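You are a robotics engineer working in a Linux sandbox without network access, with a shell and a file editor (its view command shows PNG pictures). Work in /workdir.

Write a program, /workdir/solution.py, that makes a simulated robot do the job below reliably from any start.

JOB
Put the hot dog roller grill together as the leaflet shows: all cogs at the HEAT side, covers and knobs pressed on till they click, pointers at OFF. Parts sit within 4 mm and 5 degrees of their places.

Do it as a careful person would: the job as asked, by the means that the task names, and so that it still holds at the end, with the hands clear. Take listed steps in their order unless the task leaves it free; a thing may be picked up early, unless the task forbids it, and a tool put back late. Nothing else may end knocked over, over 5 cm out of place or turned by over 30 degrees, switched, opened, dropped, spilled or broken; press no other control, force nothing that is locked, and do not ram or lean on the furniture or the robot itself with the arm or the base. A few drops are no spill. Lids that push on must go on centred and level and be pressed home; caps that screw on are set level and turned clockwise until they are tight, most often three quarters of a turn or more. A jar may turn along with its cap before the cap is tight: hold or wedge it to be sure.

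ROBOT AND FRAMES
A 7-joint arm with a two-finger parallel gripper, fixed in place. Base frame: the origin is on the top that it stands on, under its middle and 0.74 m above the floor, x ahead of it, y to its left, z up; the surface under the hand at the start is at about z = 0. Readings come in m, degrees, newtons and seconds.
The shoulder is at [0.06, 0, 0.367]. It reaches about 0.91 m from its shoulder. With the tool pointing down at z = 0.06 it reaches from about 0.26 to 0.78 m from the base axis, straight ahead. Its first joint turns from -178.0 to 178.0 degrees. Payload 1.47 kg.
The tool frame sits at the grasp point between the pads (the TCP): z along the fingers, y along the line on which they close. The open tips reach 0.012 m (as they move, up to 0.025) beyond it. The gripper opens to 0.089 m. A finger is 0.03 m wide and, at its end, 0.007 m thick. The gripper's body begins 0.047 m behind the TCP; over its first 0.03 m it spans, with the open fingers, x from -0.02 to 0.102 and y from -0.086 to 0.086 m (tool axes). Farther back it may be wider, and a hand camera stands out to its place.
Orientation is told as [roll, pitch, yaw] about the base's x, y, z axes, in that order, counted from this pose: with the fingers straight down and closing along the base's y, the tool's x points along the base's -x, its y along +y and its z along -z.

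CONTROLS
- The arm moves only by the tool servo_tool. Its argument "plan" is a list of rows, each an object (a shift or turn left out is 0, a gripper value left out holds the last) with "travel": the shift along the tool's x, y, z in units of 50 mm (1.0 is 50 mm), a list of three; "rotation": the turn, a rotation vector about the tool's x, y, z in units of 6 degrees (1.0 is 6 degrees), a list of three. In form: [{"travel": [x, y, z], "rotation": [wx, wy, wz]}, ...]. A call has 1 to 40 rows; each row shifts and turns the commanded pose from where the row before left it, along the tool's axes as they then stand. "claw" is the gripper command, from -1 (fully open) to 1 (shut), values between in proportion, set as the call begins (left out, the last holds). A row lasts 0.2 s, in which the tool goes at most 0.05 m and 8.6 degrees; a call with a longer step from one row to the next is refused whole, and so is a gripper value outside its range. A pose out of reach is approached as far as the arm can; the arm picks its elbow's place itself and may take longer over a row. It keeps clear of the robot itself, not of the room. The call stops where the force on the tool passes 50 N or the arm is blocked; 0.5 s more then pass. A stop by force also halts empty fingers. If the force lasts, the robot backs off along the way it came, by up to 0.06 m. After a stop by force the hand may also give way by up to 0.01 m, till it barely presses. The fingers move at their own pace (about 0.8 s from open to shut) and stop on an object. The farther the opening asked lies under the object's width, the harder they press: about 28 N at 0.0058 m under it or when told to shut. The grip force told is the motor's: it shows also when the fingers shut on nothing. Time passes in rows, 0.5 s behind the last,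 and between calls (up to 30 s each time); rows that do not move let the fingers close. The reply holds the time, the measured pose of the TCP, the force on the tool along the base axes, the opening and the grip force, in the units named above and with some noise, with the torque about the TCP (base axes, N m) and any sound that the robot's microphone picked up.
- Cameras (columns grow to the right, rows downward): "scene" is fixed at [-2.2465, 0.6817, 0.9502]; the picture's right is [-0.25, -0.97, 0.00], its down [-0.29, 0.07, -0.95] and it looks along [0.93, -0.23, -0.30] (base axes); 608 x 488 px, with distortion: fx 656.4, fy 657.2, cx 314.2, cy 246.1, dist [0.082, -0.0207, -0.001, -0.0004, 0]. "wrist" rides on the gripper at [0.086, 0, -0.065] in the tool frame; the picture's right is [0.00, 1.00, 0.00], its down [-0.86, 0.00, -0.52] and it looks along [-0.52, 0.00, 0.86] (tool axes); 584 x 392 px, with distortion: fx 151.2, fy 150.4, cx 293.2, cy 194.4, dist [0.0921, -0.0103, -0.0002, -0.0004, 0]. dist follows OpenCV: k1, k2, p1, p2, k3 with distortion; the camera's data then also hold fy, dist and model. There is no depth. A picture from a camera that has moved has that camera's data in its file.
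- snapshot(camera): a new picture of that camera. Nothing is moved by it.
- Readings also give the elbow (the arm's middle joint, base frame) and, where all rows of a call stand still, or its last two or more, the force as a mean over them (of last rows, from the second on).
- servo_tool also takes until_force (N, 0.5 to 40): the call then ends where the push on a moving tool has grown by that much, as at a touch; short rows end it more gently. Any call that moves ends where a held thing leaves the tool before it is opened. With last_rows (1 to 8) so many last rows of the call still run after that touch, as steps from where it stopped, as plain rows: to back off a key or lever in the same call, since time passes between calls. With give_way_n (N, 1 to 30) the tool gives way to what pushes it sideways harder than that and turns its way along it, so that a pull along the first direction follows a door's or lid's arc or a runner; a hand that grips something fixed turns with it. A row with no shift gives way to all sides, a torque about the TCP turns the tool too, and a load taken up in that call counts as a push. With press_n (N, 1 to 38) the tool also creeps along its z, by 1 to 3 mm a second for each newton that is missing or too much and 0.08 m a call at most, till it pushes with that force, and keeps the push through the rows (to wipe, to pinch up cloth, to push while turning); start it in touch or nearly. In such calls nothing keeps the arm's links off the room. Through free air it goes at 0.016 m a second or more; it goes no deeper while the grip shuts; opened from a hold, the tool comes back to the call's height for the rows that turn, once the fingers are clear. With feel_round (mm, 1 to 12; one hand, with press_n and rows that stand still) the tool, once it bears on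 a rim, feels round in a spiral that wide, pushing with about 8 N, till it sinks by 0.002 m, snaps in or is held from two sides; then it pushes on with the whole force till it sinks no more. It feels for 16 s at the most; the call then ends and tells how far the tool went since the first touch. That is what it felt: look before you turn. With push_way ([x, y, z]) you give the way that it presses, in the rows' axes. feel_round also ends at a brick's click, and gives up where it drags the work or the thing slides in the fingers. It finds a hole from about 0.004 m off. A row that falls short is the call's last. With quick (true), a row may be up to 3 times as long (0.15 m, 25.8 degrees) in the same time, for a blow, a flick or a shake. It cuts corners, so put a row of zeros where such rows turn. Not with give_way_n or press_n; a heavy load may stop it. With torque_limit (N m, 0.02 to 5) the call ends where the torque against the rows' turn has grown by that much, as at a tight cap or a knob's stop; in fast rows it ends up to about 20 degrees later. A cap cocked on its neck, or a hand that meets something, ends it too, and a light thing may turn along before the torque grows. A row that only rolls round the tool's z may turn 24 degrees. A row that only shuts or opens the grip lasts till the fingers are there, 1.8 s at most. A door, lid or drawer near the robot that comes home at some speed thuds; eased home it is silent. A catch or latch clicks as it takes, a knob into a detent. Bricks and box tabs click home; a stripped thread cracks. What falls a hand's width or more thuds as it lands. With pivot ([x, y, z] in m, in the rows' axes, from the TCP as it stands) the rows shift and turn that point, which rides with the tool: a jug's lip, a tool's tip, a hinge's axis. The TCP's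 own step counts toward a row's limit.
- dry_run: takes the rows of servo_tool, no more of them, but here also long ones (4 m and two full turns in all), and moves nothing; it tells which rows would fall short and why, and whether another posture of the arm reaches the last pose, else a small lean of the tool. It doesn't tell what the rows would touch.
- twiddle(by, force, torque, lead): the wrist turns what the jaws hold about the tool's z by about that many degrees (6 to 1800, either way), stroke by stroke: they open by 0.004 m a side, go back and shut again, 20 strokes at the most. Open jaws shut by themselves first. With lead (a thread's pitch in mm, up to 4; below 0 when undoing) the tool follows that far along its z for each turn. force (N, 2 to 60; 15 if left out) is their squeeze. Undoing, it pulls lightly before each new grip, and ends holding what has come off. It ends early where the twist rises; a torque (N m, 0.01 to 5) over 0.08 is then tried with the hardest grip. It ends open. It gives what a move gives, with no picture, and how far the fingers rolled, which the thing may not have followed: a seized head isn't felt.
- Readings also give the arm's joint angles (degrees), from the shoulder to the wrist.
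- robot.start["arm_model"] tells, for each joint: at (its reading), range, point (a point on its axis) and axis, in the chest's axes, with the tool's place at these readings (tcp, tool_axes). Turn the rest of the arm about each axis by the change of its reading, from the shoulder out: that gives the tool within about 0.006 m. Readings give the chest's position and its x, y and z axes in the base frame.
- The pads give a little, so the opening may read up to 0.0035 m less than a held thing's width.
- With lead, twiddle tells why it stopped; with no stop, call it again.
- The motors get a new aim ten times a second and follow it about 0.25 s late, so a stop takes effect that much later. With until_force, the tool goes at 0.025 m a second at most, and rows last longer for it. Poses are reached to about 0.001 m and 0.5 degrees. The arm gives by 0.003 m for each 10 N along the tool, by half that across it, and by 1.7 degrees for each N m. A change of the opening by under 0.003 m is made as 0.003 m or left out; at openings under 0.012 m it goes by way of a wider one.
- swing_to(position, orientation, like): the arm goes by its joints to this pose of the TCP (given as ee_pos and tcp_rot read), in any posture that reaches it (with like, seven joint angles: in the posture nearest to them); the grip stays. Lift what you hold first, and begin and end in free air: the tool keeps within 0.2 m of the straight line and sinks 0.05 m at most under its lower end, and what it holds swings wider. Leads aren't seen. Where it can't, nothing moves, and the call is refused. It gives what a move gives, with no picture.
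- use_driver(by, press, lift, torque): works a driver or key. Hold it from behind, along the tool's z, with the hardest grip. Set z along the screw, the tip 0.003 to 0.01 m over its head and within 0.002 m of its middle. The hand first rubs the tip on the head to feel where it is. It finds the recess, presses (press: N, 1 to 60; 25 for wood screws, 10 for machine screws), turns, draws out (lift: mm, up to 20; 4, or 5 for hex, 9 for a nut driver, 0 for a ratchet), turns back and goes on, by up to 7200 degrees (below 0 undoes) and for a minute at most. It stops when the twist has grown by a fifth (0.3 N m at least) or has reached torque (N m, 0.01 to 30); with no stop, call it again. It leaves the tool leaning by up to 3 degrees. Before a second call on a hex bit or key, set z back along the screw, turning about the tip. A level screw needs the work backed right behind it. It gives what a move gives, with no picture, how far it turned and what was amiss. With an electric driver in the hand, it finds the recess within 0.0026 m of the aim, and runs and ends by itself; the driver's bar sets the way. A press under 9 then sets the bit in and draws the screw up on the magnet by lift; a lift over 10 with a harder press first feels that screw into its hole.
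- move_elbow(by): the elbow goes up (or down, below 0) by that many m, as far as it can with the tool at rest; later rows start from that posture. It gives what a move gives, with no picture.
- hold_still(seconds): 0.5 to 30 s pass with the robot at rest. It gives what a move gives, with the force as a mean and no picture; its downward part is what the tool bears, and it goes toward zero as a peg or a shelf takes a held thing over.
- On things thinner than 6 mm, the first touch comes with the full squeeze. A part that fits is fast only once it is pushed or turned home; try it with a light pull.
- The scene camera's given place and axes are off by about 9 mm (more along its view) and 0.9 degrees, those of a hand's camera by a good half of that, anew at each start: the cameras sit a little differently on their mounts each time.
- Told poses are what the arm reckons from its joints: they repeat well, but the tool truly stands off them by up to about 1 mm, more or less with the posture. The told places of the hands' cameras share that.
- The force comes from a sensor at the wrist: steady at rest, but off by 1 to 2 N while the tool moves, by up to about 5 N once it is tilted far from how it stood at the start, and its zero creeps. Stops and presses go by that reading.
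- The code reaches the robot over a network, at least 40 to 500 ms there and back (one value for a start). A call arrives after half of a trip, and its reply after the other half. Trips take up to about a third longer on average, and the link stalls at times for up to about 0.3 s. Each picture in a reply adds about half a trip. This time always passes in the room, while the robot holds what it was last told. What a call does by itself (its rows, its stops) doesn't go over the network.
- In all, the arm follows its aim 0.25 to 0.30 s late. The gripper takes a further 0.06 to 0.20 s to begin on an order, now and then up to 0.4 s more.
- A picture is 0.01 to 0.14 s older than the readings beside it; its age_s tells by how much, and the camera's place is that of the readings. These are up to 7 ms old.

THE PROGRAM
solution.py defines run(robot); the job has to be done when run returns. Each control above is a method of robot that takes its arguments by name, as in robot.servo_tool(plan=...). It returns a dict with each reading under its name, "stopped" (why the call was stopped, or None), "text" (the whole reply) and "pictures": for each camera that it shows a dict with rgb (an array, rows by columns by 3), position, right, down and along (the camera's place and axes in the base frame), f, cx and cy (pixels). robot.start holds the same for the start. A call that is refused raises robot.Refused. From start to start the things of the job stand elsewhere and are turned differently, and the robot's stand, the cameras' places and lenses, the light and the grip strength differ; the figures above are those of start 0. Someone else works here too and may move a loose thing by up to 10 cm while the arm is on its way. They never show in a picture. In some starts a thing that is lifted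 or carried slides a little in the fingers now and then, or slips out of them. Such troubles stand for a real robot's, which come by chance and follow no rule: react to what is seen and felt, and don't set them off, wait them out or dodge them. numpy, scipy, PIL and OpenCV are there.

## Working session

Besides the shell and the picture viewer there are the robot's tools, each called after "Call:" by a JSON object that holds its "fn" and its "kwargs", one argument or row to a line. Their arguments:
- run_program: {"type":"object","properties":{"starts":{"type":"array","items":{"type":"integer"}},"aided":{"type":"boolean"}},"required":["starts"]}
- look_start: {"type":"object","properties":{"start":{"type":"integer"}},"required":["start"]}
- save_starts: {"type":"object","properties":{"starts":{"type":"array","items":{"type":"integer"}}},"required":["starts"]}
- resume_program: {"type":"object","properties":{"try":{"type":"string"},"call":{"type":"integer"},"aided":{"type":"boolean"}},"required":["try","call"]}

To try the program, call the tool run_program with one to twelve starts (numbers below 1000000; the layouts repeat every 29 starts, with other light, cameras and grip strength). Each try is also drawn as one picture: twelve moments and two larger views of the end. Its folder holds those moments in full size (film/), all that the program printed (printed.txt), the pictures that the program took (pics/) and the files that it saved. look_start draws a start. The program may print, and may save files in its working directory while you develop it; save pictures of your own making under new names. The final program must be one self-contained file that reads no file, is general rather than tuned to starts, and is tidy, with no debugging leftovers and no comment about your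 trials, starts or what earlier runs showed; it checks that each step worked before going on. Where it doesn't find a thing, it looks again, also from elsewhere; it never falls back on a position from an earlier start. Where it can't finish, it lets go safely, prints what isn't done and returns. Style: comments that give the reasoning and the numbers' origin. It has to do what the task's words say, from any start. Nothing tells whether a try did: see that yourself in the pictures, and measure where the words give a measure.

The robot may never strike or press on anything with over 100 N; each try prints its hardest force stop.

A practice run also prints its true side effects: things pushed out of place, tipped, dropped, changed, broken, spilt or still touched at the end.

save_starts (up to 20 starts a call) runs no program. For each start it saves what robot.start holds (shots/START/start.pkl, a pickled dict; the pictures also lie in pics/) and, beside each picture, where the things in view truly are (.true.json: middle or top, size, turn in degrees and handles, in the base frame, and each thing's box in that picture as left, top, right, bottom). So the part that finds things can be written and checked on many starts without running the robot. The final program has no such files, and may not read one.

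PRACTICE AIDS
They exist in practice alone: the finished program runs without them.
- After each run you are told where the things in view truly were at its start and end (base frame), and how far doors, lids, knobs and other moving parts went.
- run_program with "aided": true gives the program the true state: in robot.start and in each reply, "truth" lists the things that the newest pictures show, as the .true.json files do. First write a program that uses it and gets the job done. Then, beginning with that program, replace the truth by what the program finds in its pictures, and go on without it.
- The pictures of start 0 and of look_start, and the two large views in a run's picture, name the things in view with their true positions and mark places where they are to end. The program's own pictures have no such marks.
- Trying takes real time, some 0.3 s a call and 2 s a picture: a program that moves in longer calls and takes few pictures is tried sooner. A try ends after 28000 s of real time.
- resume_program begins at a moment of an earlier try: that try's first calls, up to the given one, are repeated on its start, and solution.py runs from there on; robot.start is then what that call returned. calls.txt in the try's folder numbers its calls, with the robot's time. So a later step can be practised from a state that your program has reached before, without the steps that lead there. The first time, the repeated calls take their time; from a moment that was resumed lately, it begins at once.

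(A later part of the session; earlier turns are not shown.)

```bash
cd /workdir; awk '/== bearing cover 7/{p=1} p' runs/050_start219/trace.txt | grep -v "snap$" | cut -c1-200 | sed -n 22,135p
```

```text
  #332 servo plan=3 until=8 t714 [330.5 373.5 151.5] [0.1 -0.6 176.4] F[-0.3 0.7 -1.1] M[-0.11 -0.05 0.01] g30.1 q[53 15 1 130 0 35 57]  
  grip [-0.2 -0.2 -1.6] [-0.  -0.2 -0. ] 0.77 TRUE[0.6 0.3 1.2] yaw-0.3 tilt1
  local grill [ 1.  -0.9  0.8] -0.06 0.68 70
  #334 servo plan=3 t716 [330.4 372.0 148.3] [-0.2 -0.2 176.4] F[-0.2 0.7 -1.2] M[-0.11 -0.05 0.01] g30.1 q[53 15 1 131 -0 34 58]  
  #335 servo plan=14 until=6 give_=2 t720 [330.7 372.9 131.6] [-0.2 -0.2 176.4] F[0.2 1.4 0.2] M[-0.17 -0.05 0.00] g30.1 q[53 18 1 131 -0 31 58] stopped in row 12: TOUCH 
  touch at [-0.6  0.6  1.5] 0.2
  #336 servo plan=10 press=14 push_=[0.0034906514152237326, 0.0034906301489807763, 0.9999878153526974] give_=3 t723 [331.4 373.4 131.5] [-0.4 -0.5 176.4] F[-0.4 -0.4 12.0] M[-0.18 0.01 0.01] g30.1 q[5
  #337 servo plan=10 press=20 push_=[0.008726535498373938, 0.006980994472961184, 0.9999375546974744] give_=3 t726 [331.4 373.4 131.4] [-0.6 -0.4 176.4] F[-2.3 -1.3 19.6] M[-0.22 0.00 -0.01] g30.1 q[52
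  #338 servo plan=10 press=26 push_=[0.006981260297961552, 0.010471528926253623, 0.9999208014070907] give_=3 t728 [331.0 373.1 130.4] [-0.6 -0.2 176.4] F[-1.6 -2.6 26.3] M[-0.33 0.04 -0.02] g30.1 q[52
  #339 servo plan=1 claw=0.1 t730 [330.8 373.0 130.3] [-0.5 -0.2 176.4] F[-0.3 0.7 -0.6] M[-0.11 -0.06 0.01] g39.9 q[52 18 1 131 0 31 57]  
  #340 servo plan=7 t732 [327.6 368.4 160.1] [-0.2 -0.6 176.4] F[-0.1 1.0 -0.7] M[-0.16 -0.01 0.01] g39.9 q[52 13 2 131 0 36 57]  
  #341 servo plan=3 t734 [327.6 367.9 175.0] [-0.2 -0.6 176.4] F[-0.4 0.8 -0.6] M[-0.12 -0.06 0.02] g39.9 q[52 11 2 131 0 38 57]  
  #342 servo plan=3 t736 [327.7 368.0 175.0] [-0.2 -0.6 176.4] F[-0.1 0.9 -0.6] M[-0.13 -0.02 0.01] g39.9 q[52 11 2 131 0 38 57]  
  local grill [-2.1  0.6  2.1] 0.09 0.7 187
  RESULT bearing cover True [0. 0. 0.] 0.0 TRUE[0.1 -1.2 0.0] yaw-0.3 tilt0
== bearing cover 8
  #344 swing  t738 [426.7 167.7 174.6] [-0.2 -0.3 133.2] F[-0.2 0.9 -0.7] M[-0.14 -0.02 0.01] g39.9 q[26 3 -2 142 1 35 71]  
  #345 swing  t740 [410.6 -29.9 174.7] [-0.1 0.0 90.0] F[-0.2 0.9 -0.5] M[-0.15 -0.04 0.01] g39.9 q[-4 -6 -1 152 -0 34 85]  
  #346 servo plan=11 until=8 t743 [411.5 -29.0 129.8] [-0.1 0.0 90.0] F[0.0 0.9 -0.5] M[-0.13 0.00 0.01] g39.9 q[-4 3 -1 153 0 24 85]  
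  refind [-0.1 -0.3  0. ] -0.1 1.0 0.98 TRUE[-0.0 -0.3 -0.0] yaw0.0 tilt0
  plan fit [0.35 -4.71 0.03 85.33 0.00 0.00] [0.29 27.65 0.13 31.38 0.00 0.00]
  #348 servo plan=1 claw=0.01 t745 [411.5 -29.0 129.8] [-0.1 0.0 90.0] F[-0.1 0.8 -0.6] M[-0.12 -0.01 0.01] g44.1 q[-4 3 -1 153 0 24 85]  
  #349 servo plan=5 t747 [411.9 -29.1 64.9] [-0.1 0.0 90.0] F[-0.3 1.1 -0.7] M[-0.18 -0.04 0.02] g44.1 q[-4 17 -1 152 1 11 84]  
  refind [0.1 0.  0. ] -0.0 1.0 0.95 TRUE[-0.2 -0.3 0.0] yaw0.1 tilt0
  #351 servo plan=3 t749 [411.7 -29.0 59.9] [-0.1 0.0 90.0] F[0.0 0.9 -0.4] M[-0.14 0.00 0.01] g44.1 q[-4 18 -1 152 1 10 84]  
  #352 servo plan=8 until=5 t752 [411.7 -28.5 29.9] [-0.1 0.0 90.0] F[0.1 0.8 -0.5] M[-0.12 0.00 0.01] g44.1 q[-4 25 -0 150 2 5 84]  
  #353 servo plan=1 claw=1.0 t753 [411.8 -28.7 30.2] [-0.1 0.0 90.0] F[0.2 0.6 -0.7] M[-0.15 0.02 0.00] g30.1 q[-4 25 -0 150 2 5 84]  
  #354 servo plan=6 t756 [412.0 -28.9 49.8] [-0.1 0.0 90.0] F[0.0 1.0 -1.0] M[-0.17 0.00 0.00] g30.1 q[-3 20 -1 152 2 8 84]  
  grip [0.2 0.2 0.8] [-0.   0.6  0.1] 0.93 TRUE[-0.0 -0.1 -1.2] yaw0.1 tilt0
  route [(0.35, -5, 87), (0.25, -5, 87), (0.27, 10, 87), (0.27, 10, 155), (0.29, 28, 155)]
  #356 servo plan=4 t758 [411.2 -29.0 87.2] [-0.1 0.0 90.0] F[0.0 0.8 -1.2] M[-0.14 -0.02 0.01] g30.1 q[-2 12 -2 153 2 15 84]  
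  #357 swing  t760 [360.5 -24.9 87.3] [0.0 -0.3 116.7] F[0.1 1.0 -1.2] M[-0.16 0.01 0.02] g30.1 q[-8 6 3 163 0 12 58]  
  #358 swing  t761 [308.8 -20.6 87.5] [-0.1 -0.5 143.9] F[0.1 0.9 -1.0] M[-0.14 0.01 0.02] g30.1 q[-9 -1 5 172 3 9 29]  
  #359 swing  t763 [323.4 47.5 87.0] [0.0 -0.4 158.8] F[0.0 0.6 -1.3] M[-0.10 -0.01 0.02] g30.1 q[-2 1 12 169 -0 10 31]  
  #360 servo plan=6 t765 [323.2 46.7 154.9] [0.0 -0.4 158.7] F[0.0 0.9 -1.3] M[-0.14 -0.01 0.00] g30.1 q[0 -19 12 169 8 30 26]  
  #361 swing  t766 [315.6 134.5 154.6] [-0.1 -0.8 176.4] F[-0.2 0.6 -1.5] M[-0.10 -0.03 0.01] g30.1 q[28 -14 0 165 1 30 30]  
  #362 servo plan=3 until=8 t768 [315.4 134.0 151.9] [-0.1 -0.7 176.3] F[0.2 0.8 -1.0] M[-0.13 0.03 0.02] g30.1 q[27 -13 0 165 1 29 30]  
  grip [-0.2  0.  -1. ] [-0.  -0.6 -0. ] 0.68 TRUE[0.9 -0.3 0.2] yaw-0.2 tilt1
  local grill [0. 0. 0.] -0.0 0.0 0
  #364 servo plan=3 t770 [315.4 134.2 148.3] [0.0 0.0 176.3] F[0.1 1.0 -1.0] M[-0.15 0.01 0.02] g30.1 q[27 -13 0 165 0 27 31]  
  #365 servo plan=14 until=6 give_=2 t773 [315.7 133.9 131.5] [0.0 0.0 176.3] F[-0.2 0.7 0.5] M[-0.15 0.03 0.01] g30.1 q[27 -8 1 166 0 23 31] stopped in row 11: TOUCH 
  touch at [0.1 0.3 1.6] 0.1
  #366 servo plan=10 press=14 push_=[-0.0, -0.0, 1.0] give_=3 t776 [315.7 133.7 130.3] [0.1 -0.3 176.3] F[-4.8 -0.9 16.8] M[-0.12 -0.18 0.04] g30.1 q[27 -8 1 166 0 23 31]  {'heard': 'snap'}
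  #367 servo plan=1 claw=0.1 t778 [315.6 133.6 130.2] [0.1 -0.3 176.3] F[-0.1 1.1 -0.5] M[-0.18 -0.02 0.03] g39.9 q[27 -8 1 166 0 23 31]  
  #368 servo plan=7 t780 [313.8 132.6 169.3] [0.1 -0.3 176.3] F[0.2 1.0 -0.6] M[-0.15 0.02 0.01] g39.9 q[27 -18 1 165 1 33 31]  
  #369 servo plan=3 t782 [314.2 132.7 175.7] [0.1 -0.3 176.3] F[0.0 1.0 -0.5] M[-0.17 0.00 0.01] g39.9 q[27 -19 1 164 1 35 31]  
  #370 servo plan=3 t783 [314.1 132.6 175.5] [0.1 -0.3 176.3] F[-0.1 1.2 -0.4] M[-0.19 -0.04 0.01] g39.9 q[27 -19 1 164 1 35 31]  
  local grill [-0.8 -0.1  0.3] -0.07 0.27 42
Trouble with the bearing cover: the grill is not where it was.
== bearing cover 8
  #372 swing  t786 [278.7 257.1 279.7] [0.0 0.0 -130.5] F[0.0 0.9 -0.6] M[-0.13 0.00 0.01] g39.9 q[48 -23 2 147 1 55 -0]  
  #373 servo plan=3 t787 [279.4 256.5 280.0] [0.1 0.0 -130.5] F[0.1 0.9 -0.6] M[-0.15 0.00 0.01] g39.9 q[48 -23 1 147 1 55 -0]  
  refind grill [ 0.1 -0.   0. ] 0.77
  survey False [(0.3, 39.0, 120.0), (0.4, 51.0, -60.0), (0.3, 51.0, 120.0), (0.4, 63.0, 30.0)]
  #375 swing  t794 [288.5 221.9 250.1] [0.0 -0.3 164.2] F[0.3 1.0 -0.5] M[-0.15 0.03 0.01] g39.9 q[42 -24 2 153 1 50 59]  
  #376 swing  t796 [293.2 188.4 220.2] [0.1 -0.1 98.8] F[-0.2 1.1 -0.5] M[-0.18 -0.02 0.01] g39.9 q[37 -24 2 159 2 45 119]  
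  #377 servo plan=3 t798 [293.2 188.5 220.3] [0.1 -0.1 98.9] F[-0.2 1.1 -0.9] M[-0.17 -0.03 0.01] g39.9 q[37 -24 2 159 2 45 119]  
  #379 swing  t801 [307.6 248.0 220.1] [0.0 -0.1 -165.1] F[0.3 0.7 -0.4] M[-0.12 0.03 0.02] g39.9 q[48 -13 -3 150 -1 43 31]  
  #380 swing  t804 [312.0 310.8 219.8] [0.2 -0.2 -69.0] F[0.0 1.1 -0.6] M[-0.17 -0.01 0.01] g39.9 q[52 -4 -1 141 -0 43 -60]  
  #381 servo plan=3 t805 [312.1 310.6 220.0] [0.2 -0.2 -69.1] F[0.1 1.0 -0.6] M[-0.17 0.00 0.01] g39.9 q[52 -4 -1 141 -0 43 -60]  
  #383 swing  t809 [280.6 272.3 220.1] [0.0 0.2 -159.0] F[0.2 1.3 -0.4] M[-0.20 0.02 0.01] g39.9 q[48 -13 3 150 1 43 29]  
  #384 swing  t812 [249.0 232.8 219.8] [-0.1 0.1 111.1] F[0.0 1.1 -0.5] M[-0.16 -0.01 0.02] g39.9 q[48 -24 3 160 1 45 119]  
  #385 servo plan=3 t813 [249.1 233.0 219.8] [-0.1 0.1 111.2] F[0.2 0.9 -0.5] M[-0.15 0.02 0.02] g39.9 q[48 -24 3 160 1 45 119]  
  #387 swing  t817 [241.5 356.9 219.8] [0.1 0.0 -146.8] F[0.0 1.0 -0.9] M[-0.15 -0.01 0.02] g39.9 q[63 -4 -0 140 -0 43 30]  
  #388 servo plan=3 t818 [241.4 356.9 219.8] [0.1 0.1 -146.9] F[-0.2 0.8 -0.6] M[-0.14 -0.03 0.02] g39.9 q[63 -4 -0 140 -0 43 30]  
    strays [('[301 135 109]', 0.85, 0), ('[301 135 109]', 0.85, 0), ('[320 367 116]', 0.54, 1), ('[301 136 110]', 0.52, 0), ('[318 363 105]', 0.49, 1)]
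    stock bearing cover [ 0.269 -0.004  0.015] -4 0.74
  #390 swing  t851 [315.4 133.7 230.6] [-1.0 0.1 176.3] F[-0.3 1.3 -0.8] M[-0.20 -0.05 0.01] g39.9 q[28 -29 -1 161 0 47 31]  
  #391 servo plan=3 t853 [315.4 133.7 230.6] [-1.0 0.1 176.3] F[-0.3 1.3 -0.9] M[-0.20 -0.05 0.01] g39.9 q[28 -29 -1 161 0 47 31]  
  refind [ 0.4 -0.1  0. ] -0.1 1.0 0.53 TRUE[0.4 0.4 -0.7] yaw-0.3 tilt0
  plan park [0.29 27.62 0.13 31.30 0.57 0.84] [0.31 85.22 0.03 -4.78 0.00 0.00]
  #393 servo plan=1 claw=0.01 t857 [315.4 133.7 230.5] [-1.0 0.1 176.3] F[-0.2 1.4 -1.0] M[-0.21 -0.03 0.01] g44.1 q[28 -29 -1 161 0 47 31]  
  #394 servo plan=5 t859 [315.0 133.6 165.7] [-1.0 0.1 176.3] F[-0.3 1.3 -0.7] M[-0.20 -0.05 0.02] g44.1 q[28 -17 -1 166 1 31 30]  
  refind [ 0.2  0.1 -0. ] -0.1 1.0 0.53 TRUE[0.5 0.1 -0.7] yaw-0.3 tilt0
  #396 servo plan=3 t861 [315.0 133.5 160.4] [-1.0 0.1 176.3] F[-0.2 1.3 -0.9] M[-0.20 -0.04 0.02] g44.1 q[28 -16 -1 166 1 30 30]  
  #397 servo plan=8 until=5 t863 [315.2 133.3 130.7] [-1.0 0.1 176.3] F[-0.3 1.2 -0.9] M[-0.19 -0.06 0.01] g44.1 q[28 -9 -1 166 2 22 29]  
  #398 servo plan=1 claw=1.0 t865 [315.2 133.3 130.8] [-1.0 0.1 176.3] F[-0.6 0.8 0.0] M[-0.20 -0.04 0.01] g30.1 q[28 -9 -1 166 2 22 29]  
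  #399 servo plan=6 t867 [315.4 133.5 150.3] [-1.0 0.2 176.3] F[-0.1 1.3 -1.5] M[-0.21 -0.04 0.01] g30.1 q[28 -14 -1 166 1 27 30]  {'heard': 'pop'}
  grip [0.  0.  0.3] [-0.   0.4  0.1] 0.61 TRUE[0.5 -0.3 -0.1] yaw-0.2 tilt0
  route [(0.29, 28, 155), (0.25, 71, 155), (0.31, 85, 155), (0.31, 85, 155)]
  #401 servo plan=3 t870 [315.4 133.4 155.6] [-1.0 0.2 176.3] F[-0.5 1.4 -1.3] M[-0.22 -0.08 0.01] g30.1 q[28 -15 -1 166 1 28 30]  
  #402 swing  t871 [235.3 203.4 155.6] [-0.6 -0.1 -143.9] F[-0.4 1.2 -1.4] M[-0.19 -0.08 0.01] g30.1 q[49 -19 0 169 1 30 12]  
  #403 swing  t873 [142.1 236.2 155.8] [0.0 -0.3 -104.2] F[0.0 1.6 -1.2] M[-0.22 -0.01 0.03] g30.1 q[69 -23 2 172 2 31 -6]  
  #404 swing  t875 [86.7 312.6 155.1] [0.0 -0.1 -89.9] F[-0.2 1.1 -1.4] M[-0.17 -0.03 0.01] g30.1 q[82 -9 3 160 1 29 -6]  
  #405 servo plan=21 until=8 t880 [86.6 311.0 72.4] [0.0 -0.9 -90.0] F[-0.1 1.3 -0.2] M[-0.16 -0.07 0.01] g30.1 q[82 11 3 160 -3 10 -3] stopped in row 20: TOUCH 
Trouble with the bearing cover: the arm met something.
== bearing cover 8
  draw out [-35.  35.   0.]
  #406 servo plan=7 t883 [51.3 346.7 72.2] [0.0 -0.7 -89.9] F[-0.5 1.2 1.2] M[-0.07 -0.07 0.01] g30.1 q[87 14 4 153 -4 13 4]  
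  route [(0.35, 92, 147), (0.31, 85, 147), (0.31, 85, 147)]
  #407 servo plan=6 t886 [49.8 349.1 147.3] [0.0 -1.0 -89.9] F[-0.1 1.5 -1.5] M[-0.23 -0.03 0.01] g30.1 q[85 -1 7 153 0 29 1]  
  #408 swing  t887 [86.4 312.8 147.2] [0.1 -0.3 -89.9] F[-0.2 1.4 -1.7] M[-0.21 -0.04 0.01] g30.1 q[82 -7 4 160 1 27 -5]  
  #409 servo plan=19 until=8 t891 [86.3 313.8 71.9] [0.1 -0.3 -89.9] F[-0.1 1.9 -1.1] M[-0.24 -0.02 0.01] g30.1 q[81 11 3 160 -4 10 -2] stopped in row 18: TOUCH 
Trouble with the bearing cover: the arm met something.
== bearing cover 8
  draw out [-35.  35.   0.]
  #410 servo plan=7 t894 [50.6 349.2 71.5] [0.1 -0.3 -89.8] F[-0.2 1.4 -0.8] M[-0.20 -0.02 0.02] g30.1 q[87 15 4 153 -5 13 5]  
  route [(0.35, 92, 147), (0.31, 90, 147), (0.31, 90, 147)]
  #411 servo plan=6 t896 [51.0 349.5 146.6] [0.1 -0.3 -89.9] F[-0.2 1.6 -1.5] M[-0.22 -0.03 0.01] g30.1 q[84 -1 7 153 0 28 1]  
  #412 swing  t898 [60.5 313.9 147.3] [0.1 -0.3 -89.9] F[-0.1 1.4 -1.4] M[-0.23 -0.03 0.01] g30.1 q[84 -7 7 160 2 27 -1]  
  #413 servo plan=19 until=8 t902 [60.3 313.0 72.2] [0.1 -0.4 -89.9] F[0.0 1.5 -0.9] M[-0.27 -0.01 0.01] g30.1 q[88 11 2 160 -3 10 2] stopped in row 17: TOUCH 
Trouble with the bearing cover: the arm met something.
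== bearing cover 8
  draw out [-0. 50.  0.]
  #414 servo plan=8 t905 [60.6 363.3 71.7] [0.1 -0.3 -89.9] F[-0.1 1.3 -1.0] M[-0.16 -0.02 0.02] g30.1 q[87 16 2 150 -3 14 2]  
  route [(0.36, 90, 72), (0.36, 90, 72), (0.36, 90, 147), (0.31, 90, 147)]
  #415 servo plan=6 t907 [59.8 364.0 147.3] [0.1 -0.3 -89.9] F[0.0 1.2 -1.4] M[-0.18 -0.02 0.02] g30.1 q[86 1 4 150 -0 29 0]  
  #416 swing  t909 [60.4 314.5 147.2] [0.1 -0.3 -89.9] F[0.2 1.5 -1.5] M[-0.23 0.02 0.01] g30.1 q[85 -7 5 160 1 27 -1]  
  #417 servo plan=19 until=8 t913 [60.0 313.6 71.9] [0.1 -0.4 -89.9] F[-0.2 1.8 -0.3] M[-0.15 0.02 0.00] g30.1 q[85 11 4 160 -5 10 4] stopped in row 18: TOUCH 
Trouble with the bearing cover: the arm met something.
== bearing cover 8
  draw out [-0. 50.  0.]
  #418 servo plan=8 t916 [60.2 363.3 72.1] [0.1 -0.3 -89.9] F[-0.2 1.5 -1.3] M[-0.23 -0.04 0.01] g30.1 q[85 16 4 150 -5 14 4]  
  route [(0.36, 90, 72), (0.35, 93, 72), (0.35, 93, 72), (0.35, 93, 147), (0.31, 94, 147)]
```

```bash
cd /workdir; for s in 218 213 210; do echo "--- $s"; awk '/== control knob 9/{p=1} p' runs/050_start$s/trace.txt | grep -vE "^  #|stock|survey" | cut -c1-170;  awk '/== control knob 9/{p=1} p' runs/050_start$s/trace.txt | grep -E "press=|until=6" | cut -c1-30,100-260;  done
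```

```text
--- 218
== control knob 9
  refind [ 0.6 -0.2  0. ] 0.5 1.0 1.0 TRUE[1.1 0.1 0.0] yaw1.4 tilt0
  plan fit [0.39 -33.42 0.03 -114.43 0.00 0.00] [0.35 62.46 0.08 62.40 0.00 0.00]
  refind [ 0.1 -0.1  0. ] -1.5 1.0 0.99 TRUE[1.0 0.2 0.0] yaw1.5 tilt0
  grip [-0.  0.  0.] [ 0. -0.  0.] 1.0 TRUE[1.0 0.1 0.4] yaw0.4 tilt0
  route [(0.39, -33, 83), (0.28, 6, 83), (0.28, 6, 159), (0.25, 15, 159), (0.35, 62, 159)]
  grip [0. 0. 0.] [-0. -0. -0.] 1.0 TRUE[0.3 -0.4 2.5] yaw4.7 tilt0
  local grill [ 0.5 -0.4  0.6] -0.04 1.0 164
  touch at [-0.7 -0.4  3.3] 0.3
  local grill [ 0.6 -0.3  0.4] -0.09 0.96 203
    fitted 1.0 [-1.9]
  RESULT control knob True [-0.1  0.  -0. ] 3.0 TRUE[-0.7 0.8 -0.4] yaw3.9 tilt0
== control knob 10
  refind [ 2.4 -0.3  0. ] -2.8 1.0 0.99 TRUE[0.1 0.2 0.0] yaw2.6 tilt0
  plan fit [0.26 -59.91 0.03 127.07 3.62 4.79] [0.22 41.52 0.08 -63.55 -2.67 -5.37]
  refind [ 0.1 -0.3  0. ] -3.0 1.0 0.98 TRUE[0.0 0.5 0.0] yaw4.0 tilt0
  grip [ 0. -0. -0.] [ 0. -0.  0.] 1.0 TRUE[0.8 -0.0 -0.1] yaw1.1 tilt0
  route [(0.26, -60, 175), (0.34, -45, 210)]
Trouble with the control knob: it slipped out of the fingers.
== control knob 10
  DROPPED control knob from [376 -263 143] grill frame [488 46 143] [([0.391, -0.282, 0.01], 21.0, 0, [0.0, 0.02]), ([0.221, 0.311, 0.06], -86.0, 0, [0.05, 0.07])]
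  refind grill [ 0.2 -0.1  0. ] 1.0
    strays [('[391 -282 11]', 0.99, 0), ('[123 -54 9]', 0.28, 0), ('[185 -179 163]', 0.27, 0)]
  refind [0.2 0.2 0. ] -2.0 1.0 0.99 TRUE[-0.1 -0.1 0.0] yaw2.5 tilt0
  plan fit [0.43 -40.75 0.03 107.74 1.83 5.71] [0.22 41.49 0.08 -58.58 -3.13 -5.12]
  refind [ 0.1 -0.1  0. ] -4.1 1.0 0.97 TRUE[-0.3 0.1 0.0] yaw3.6 tilt0
  grip [-0.  0. -0.] [0. 0. 0.] 1.0 TRUE[-0.2 -1.1 0.0] yaw0.6 tilt0
  route [(0.43, -41, 84), (0.25, -20, 84), (0.24, 3, 84), (0.24, 3, 160), (0.22, 41, 160)]
  grip [ 0. -0.  0.] [ 0.4 -0.   3.9] 1.0 TRUE[0.6 0.2 -0.6] yaw4.0 tilt0
  local grill [ 0.  -0.   0.6] -0.01 0.99 103
  touch at [-0.3 -0.1 -0. ] 0.3
  local grill [0.1 0.1 0.5] -0.02 1.0 144
    fitted 0.96 [1.5]
  RESULT control knob True [-0.3 -0.1  0. ] 1.7 TRUE[-0.9 0.8 -0.4] yaw1.9 tilt0
FINAL ok 1/0 0/0 1/0 1/0 1/0 1/0 1/0 0/0 1/4 1/2
cpu 93.093448635
  #327 servo plan=30 until=6 g0 -0.01 0.00] g30.4 q[52 13 9 153 -8 15 69] stopped in row 26: TOUCH 
  #328 servo plan=10 press=14 951] give_=3 t722 [220.8 311.0 82.3] [-0.1 0.1 179.9] F[-1.3 -2.4 14.9] M[-0.10 0.01 0.01] g30.4 q[52 13 9 153 -8 14 69]  
  #329 servo plan=10 press=20 52] give_=3 t725 [220.9 310.3 81.4] [-0.2 0.2 179.9] F[-2.1 -2.3 19.9] M[-0.15 0.01 -0.04] g30.4 q[52 13 9 153 -9 14 69]  {'heard': 'snap'}
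  #401 servo plan=30 until=6 g.00 0.02 0.00] g30.8 q[25 -3 14 176 -25 11 -40] stopped in row 27: TOUCH 
  #402 servo plan=10 press=14  give_=3 t883 [220.9 143.2 76.2] [-0.1 -5.8 -75.9] F[-4.7 -2.2 29.8] M[0.04 -0.06 0.17] g31.1 q[22 -1 15 175 -32 10 -36]  {'heard': 'snap'}
--- 213
== control knob 9
  refind [-0.4 -0.   0. ] -2.7 1.0 1.0 TRUE[0.8 -1.1 0.0] yaw1.3 tilt0
  plan fit [0.69 -26.69 0.03 -1.96 0.00 0.00] [0.23 -0.28 0.08 -53.91 0.00 0.00]
  refind [-0. -0.  0.] 1.6 1.0 0.97 TRUE[0.8 -1.1 -0.0] yaw0.1 tilt0
  grip [-0. -0.  0.] [-0.  0. -0.] 1.0 TRUE[-0.1 1.5 -0.4] yaw-0.1 tilt0
  route [(0.69, -27, 83), (0.47, -27, 83), (0.47, -27, 131), (0.25, -27, 131), (0.23, 0, 131)]
  grip [ 0. -0.  0.] [ 0.  0. -0.] 1.0 TRUE[0.2 0.1 0.3] yaw-2.5 tilt0
  local grill [-0.1 -0.4  0. ] 0.04 1.0 162
  touch at [0.  0.5 1.2] 0.4
  local grill [-0.2  0.1  0.1] 0.04 0.96 201
    fitted 1.0 [0.8]
  RESULT control knob True [-0.1 -0.   0. ] -3.2 TRUE[-0.7 -0.6 -0.4] yaw-2.6 tilt0
== control knob 10
  refind [-0.4  0.2  0. ] -0.2 1.0 1.0 TRUE[0.5 -0.1 0.0] yaw-0.5 tilt0
  plan fit [0.62 -24.12 0.03 106.60 0.00 0.00] [0.37 -17.83 0.08 -66.47 0.00 0.00]
  refind [-0.1 -0.1  0. ] 0.7 1.0 1.0 TRUE[0.7 -0.0 0.0] yaw0.0 tilt0
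  grip [0. 0. 0.] [-0. -0.  0.] 1.0 TRUE[0.8 0.2 -0.2] yaw0.5 tilt0
  route [(0.62, -24, 83), (0.45, -24, 83), (0.45, -24, 83), (0.45, -24, 159), (0.37, -18, 159)]
  grip [-0.  0. -0.] [-0.  0. -0.] 1.0 TRUE[0.5 -0.0 -0.6] yaw-0.3 tilt0
  local grill [-0.1 -0.6  0.2] 0.03 1.0 136
  touch at [0.2 0.2 0.6] 0.3
  local grill [ 0.  -0.5  0. ] 0.02 0.96 187
    fitted 1.0 [0.4]
  RESULT control knob True [-0.2 -0.   0. ] 0.4 TRUE[-0.2 -0.6 -0.4] yaw0.4 tilt0
FINAL ok 1/0 2/0 2/0 0/0 1/0 0/-1 1/0 0/0 1/-3 1/0
cpu 219.152064712
  #423 servo plan=30 until=6 g -0.02 0.01] g31.2 q[-7 -2 8 177 2 4 -55] stopped in row 26: TOUCH 
  #424 servo plan=10 press=14 924] give_=3 t788 [284.8 -1.3 78.3] [0.4 0.1 -126.4] F[-3.5 -0.9 19.7] M[0.04 0.10 0.05] g31.2 q[-7 -1 7 177 -0 4 -54]  {'heard': 'snap'}
  #456 servo plan=30 until=6 g01 0.00 -0.01] g31.7 q[-23 16 4 149 -5 15 -63] stopped in row 27: TOUCH 
  #457 servo plan=10 press=14 73] give_=3 t849 [412.5 -114.1 77.7] [0.3 -0.1 -131.1] F[-2.4 1.1 14.4] M[0.10 0.10 -0.02] g31.7 q[-23 16 4 149 -5 15 -63]  {'heard': 'snap'}
--- 210
== control knob 9
  refind [-0.4  1.6  0. ] -1.7 1.0 0.95 TRUE[0.3 -0.5 0.0] yaw-2.2 tilt0
  plan fit [0.65 -70.85 0.03 -59.70 -3.03 -5.18] [0.21 -53.94 0.08 51.19 -3.76 4.68]
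  refind [0.1 0.1 0. ] 4.7 1.0 0.91 TRUE[0.2 -0.6 0.0] yaw-5.5 tilt0
  grip [-0. -0. -0.] [ 0.  0. -0.] 1.0 TRUE[0.2 0.1 -0.4] yaw-0.2 tilt0
  route [(0.65, -71, 84), (0.47, -71, 84), (0.47, -71, 160), (0.35, -71, 160), (0.21, -54, 160)]
  grip [0. 0. 0.] [-0. -0.  0.] 1.0 TRUE[0.5 0.0 -0.3] yaw0.2 tilt2
  local grill [-0.  -0.   1.2] 0.0 1.0 97
  touch at [-0.6  0.3 -1. ] 0.2
  local grill [-0.4 -0.   0.9] -0.02 1.0 138
    fitted 0.98 [-1.8]
  RESULT control knob True [-0.1  0.1 -0. ] 1.0 TRUE[0.4 0.4 -0.4] yaw0.1 tilt0
== control knob 10
  refind [0.6 1.3 0. ] -1.7 1.0 0.96 TRUE[-0.5 0.0 0.0] yaw-0.7 tilt0
  plan fit [0.71 -73.61 0.03 6.82 0.00 0.00] [0.36 -69.65 0.08 110.48 0.00 0.00]
  refind [0.  0.2 0. ] -0.1 1.0 0.97 TRUE[-0.6 -0.1 0.0] yaw-0.5 tilt0
  grip [0. 0. 0.] [-0. -0. -0.] 1.0 TRUE[0.6 0.0 -0.2] yaw-0.2 tilt0
  route [(0.71, -74, 83), (0.47, -74, 83), (0.47, -74, 159), (0.45, -74, 159), (0.36, -70, 159)]
Trouble with the control knob: it slipped out of the fingers.
== control knob 10
  DROPPED control knob from [259 -676 55] grill frame [421 -35 55] [([0.259, -0.677, 0.01], 8.0, 0, [0.0, 0.02]), ([0.187, -0.17, 0.06], -90.0, 0, [0.05, 0.07])]
  refind grill [0.2 0.1 0. ] 1.0
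    strays [('[259 -677 11]', 0.95, 0), ('[249 -398 128]', 0.24, 0), ('[-25 -581 80]', 0.23, 0)]
  refind [ 0.6 -0.2  0. ] -1.2 1.0 0.98 TRUE[-0.4 0.0 0.0] yaw-0.3 tilt0
  plan fit [0.71 -73.61 0.03 7.71 0.00 0.00] [0.36 -69.65 0.08 110.48 0.00 0.00]
  refind [-0.   0.1  0. ] 0.0 1.0 0.98 TRUE[-0.4 -0.1 0.0] yaw-0.7 tilt0
  grip [ 0.  0. -0.] [0. 0. 0.] 1.0 TRUE[0.5 0.0 0.1] yaw-0.5 tilt0
  route [(0.71, -74, 83), (0.47, -74, 83), (0.47, -74, 159), (0.45, -74, 159), (0.36, -70, 159)]
  grip [ 0. -0.  0.] [0. 0. 0.] 1.0 TRUE[0.9 -0.4 2.9] yaw-1.0 tilt2
  local grill [-0.4 -0.6  0.8] -0.04 0.93 174
  touch at [0.4 1.1 3.9] 0.2
  local grill [-0.4 -0.6  0.9] 0.07 0.95 216
    fitted 0.95 [-1.5]
  RESULT control knob True [0.5 0.1 0. ] -2.2 TRUE[-0.3 0.4 -0.4] yaw-1.9 tilt0
FINAL ok 1/0 0/0 0/0 1/0 2/0 0/0 0/-1 1/0 1/0 1/-2
cpu 94.261888808
  #345 servo plan=30 until=6 g.12 -0.01 0.00] g29.9 q[-39 -2 -12 176 23 11 30] stopped in row 27: TOUCH {'heard': 'snap'}
  #414 servo plan=30 until=6 g -0.03 0.00] g30.8 q[-61 14 -7 151 7 16 105] stopped in row 25: TOUCH 
  #415 servo plan=10 press=14 [187.2 -340.2 81.4] [-0.2 -0.1 0.0] F[-0.1 3.0 13.5] M[0.03 0.06 -0.01] g30.8 q[-61 14 -7 151 7 15 105]  {'heard': 'snap'}
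```

```bash
cd /workdir && wc -l src/*.py dbg.py && cat build.sh && cat ed.py && cat sm.sh tr.sh && ls
```

```text
   108 src/a_geom.py
   330 src/b_view.py
   456 src/c_models.py
   208 src/d_arm.py
   184 src/e_room.py
   364 src/f_plan.py
   511 src/g_job.py
    61 dbg.py
  2222 total
cd /workdir; cat src/[a-y]_*.py dbg.py > solution.py; python3 -m py_compile solution.py
def sub(f,a,b):
    f='/workdir/src/'+{'a':'a_geom','b':'b_view','c':'c_models','d':'d_arm','e':'e_room','f':'f_plan','g':'g_job'}.get(f,f)+'.py'
    s=open(f).read(); assert s.count(a)==1,(f,a,s.count(a)); open(f,'w').write(s.replace(a,b))
# short summary of runs
for d in "$@"; do for f in /workdir/runs/$d*/trace.txt; do echo "--- $(basename $(dirname $f))"; grep -E "^==|Trouble|DROP|FINAL|Not done|felt|plan (park|drag)|RESULT.*False False|REFUSED" $f | awk '/^==/{p=$NF;next}{print "["p"] "$0}' | sed 's/Trouble with the //' | cut -c1-210 | uniq -c | sed 's/^ *1 //'; done; done
for d in "$@"; do for f in /workdir/runs/$d*/trace.txt; do echo "--- $f"; grep -v -E "^  #|stock" $f | cut -c1-170; grep -E "REFUSED|left the|passed|blocked" $f | cut -c1-260; done; done
__pycache__
ba0.py
base0.py
base1.py
build.sh
cal2.pkl
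cal2b.pkl
dbg.py
dr.py
dr2.py
e1.py
e10.py
e11.py
e12.py
e13.py
e14.py
e15.py
e16.py
e2.py
e3.py
e4.py
e5.py
e6.py
e7.py
e8.py
e9.py
ed.py
ex.sh
geo.py
h2.npy
inj.py
k0.py
kin0.py
lib.py
m2.py
meas.py
old_arm.py
pics
pp.sh
runs
shots
sm.sh
solution.py
src
src_v1
src_v2
src_v3
src_v4
src_v5
src_v6
src_v7
start0
t1.py
t10.py
t11.py
t12.py
t13.py
t14.py
t15.py
t16.py
t17.py
t18.py
t19.py
t2.py
t20.py
t21.py
t22.py
t23.py
t24.py
t25.py
t26.py
t27.py
t28.py
t29.py
t3.py
t30.py
t31.py
t32.py
t33.py
t34.py
t35.py
t36.py
t37.py
t38.py
t39.py
t4.py
t40.py
t41.py
t42.py
t43.py
t44.py
t45.py
t46.py
t47.py
t48.py
t49.py
t5.py
t50.py
t6.py
t7.py
t8.py
t9.py
tab.py
tp.py
tr.sh
tw.py
tw2.py
tw3.py
v
vv.py
```

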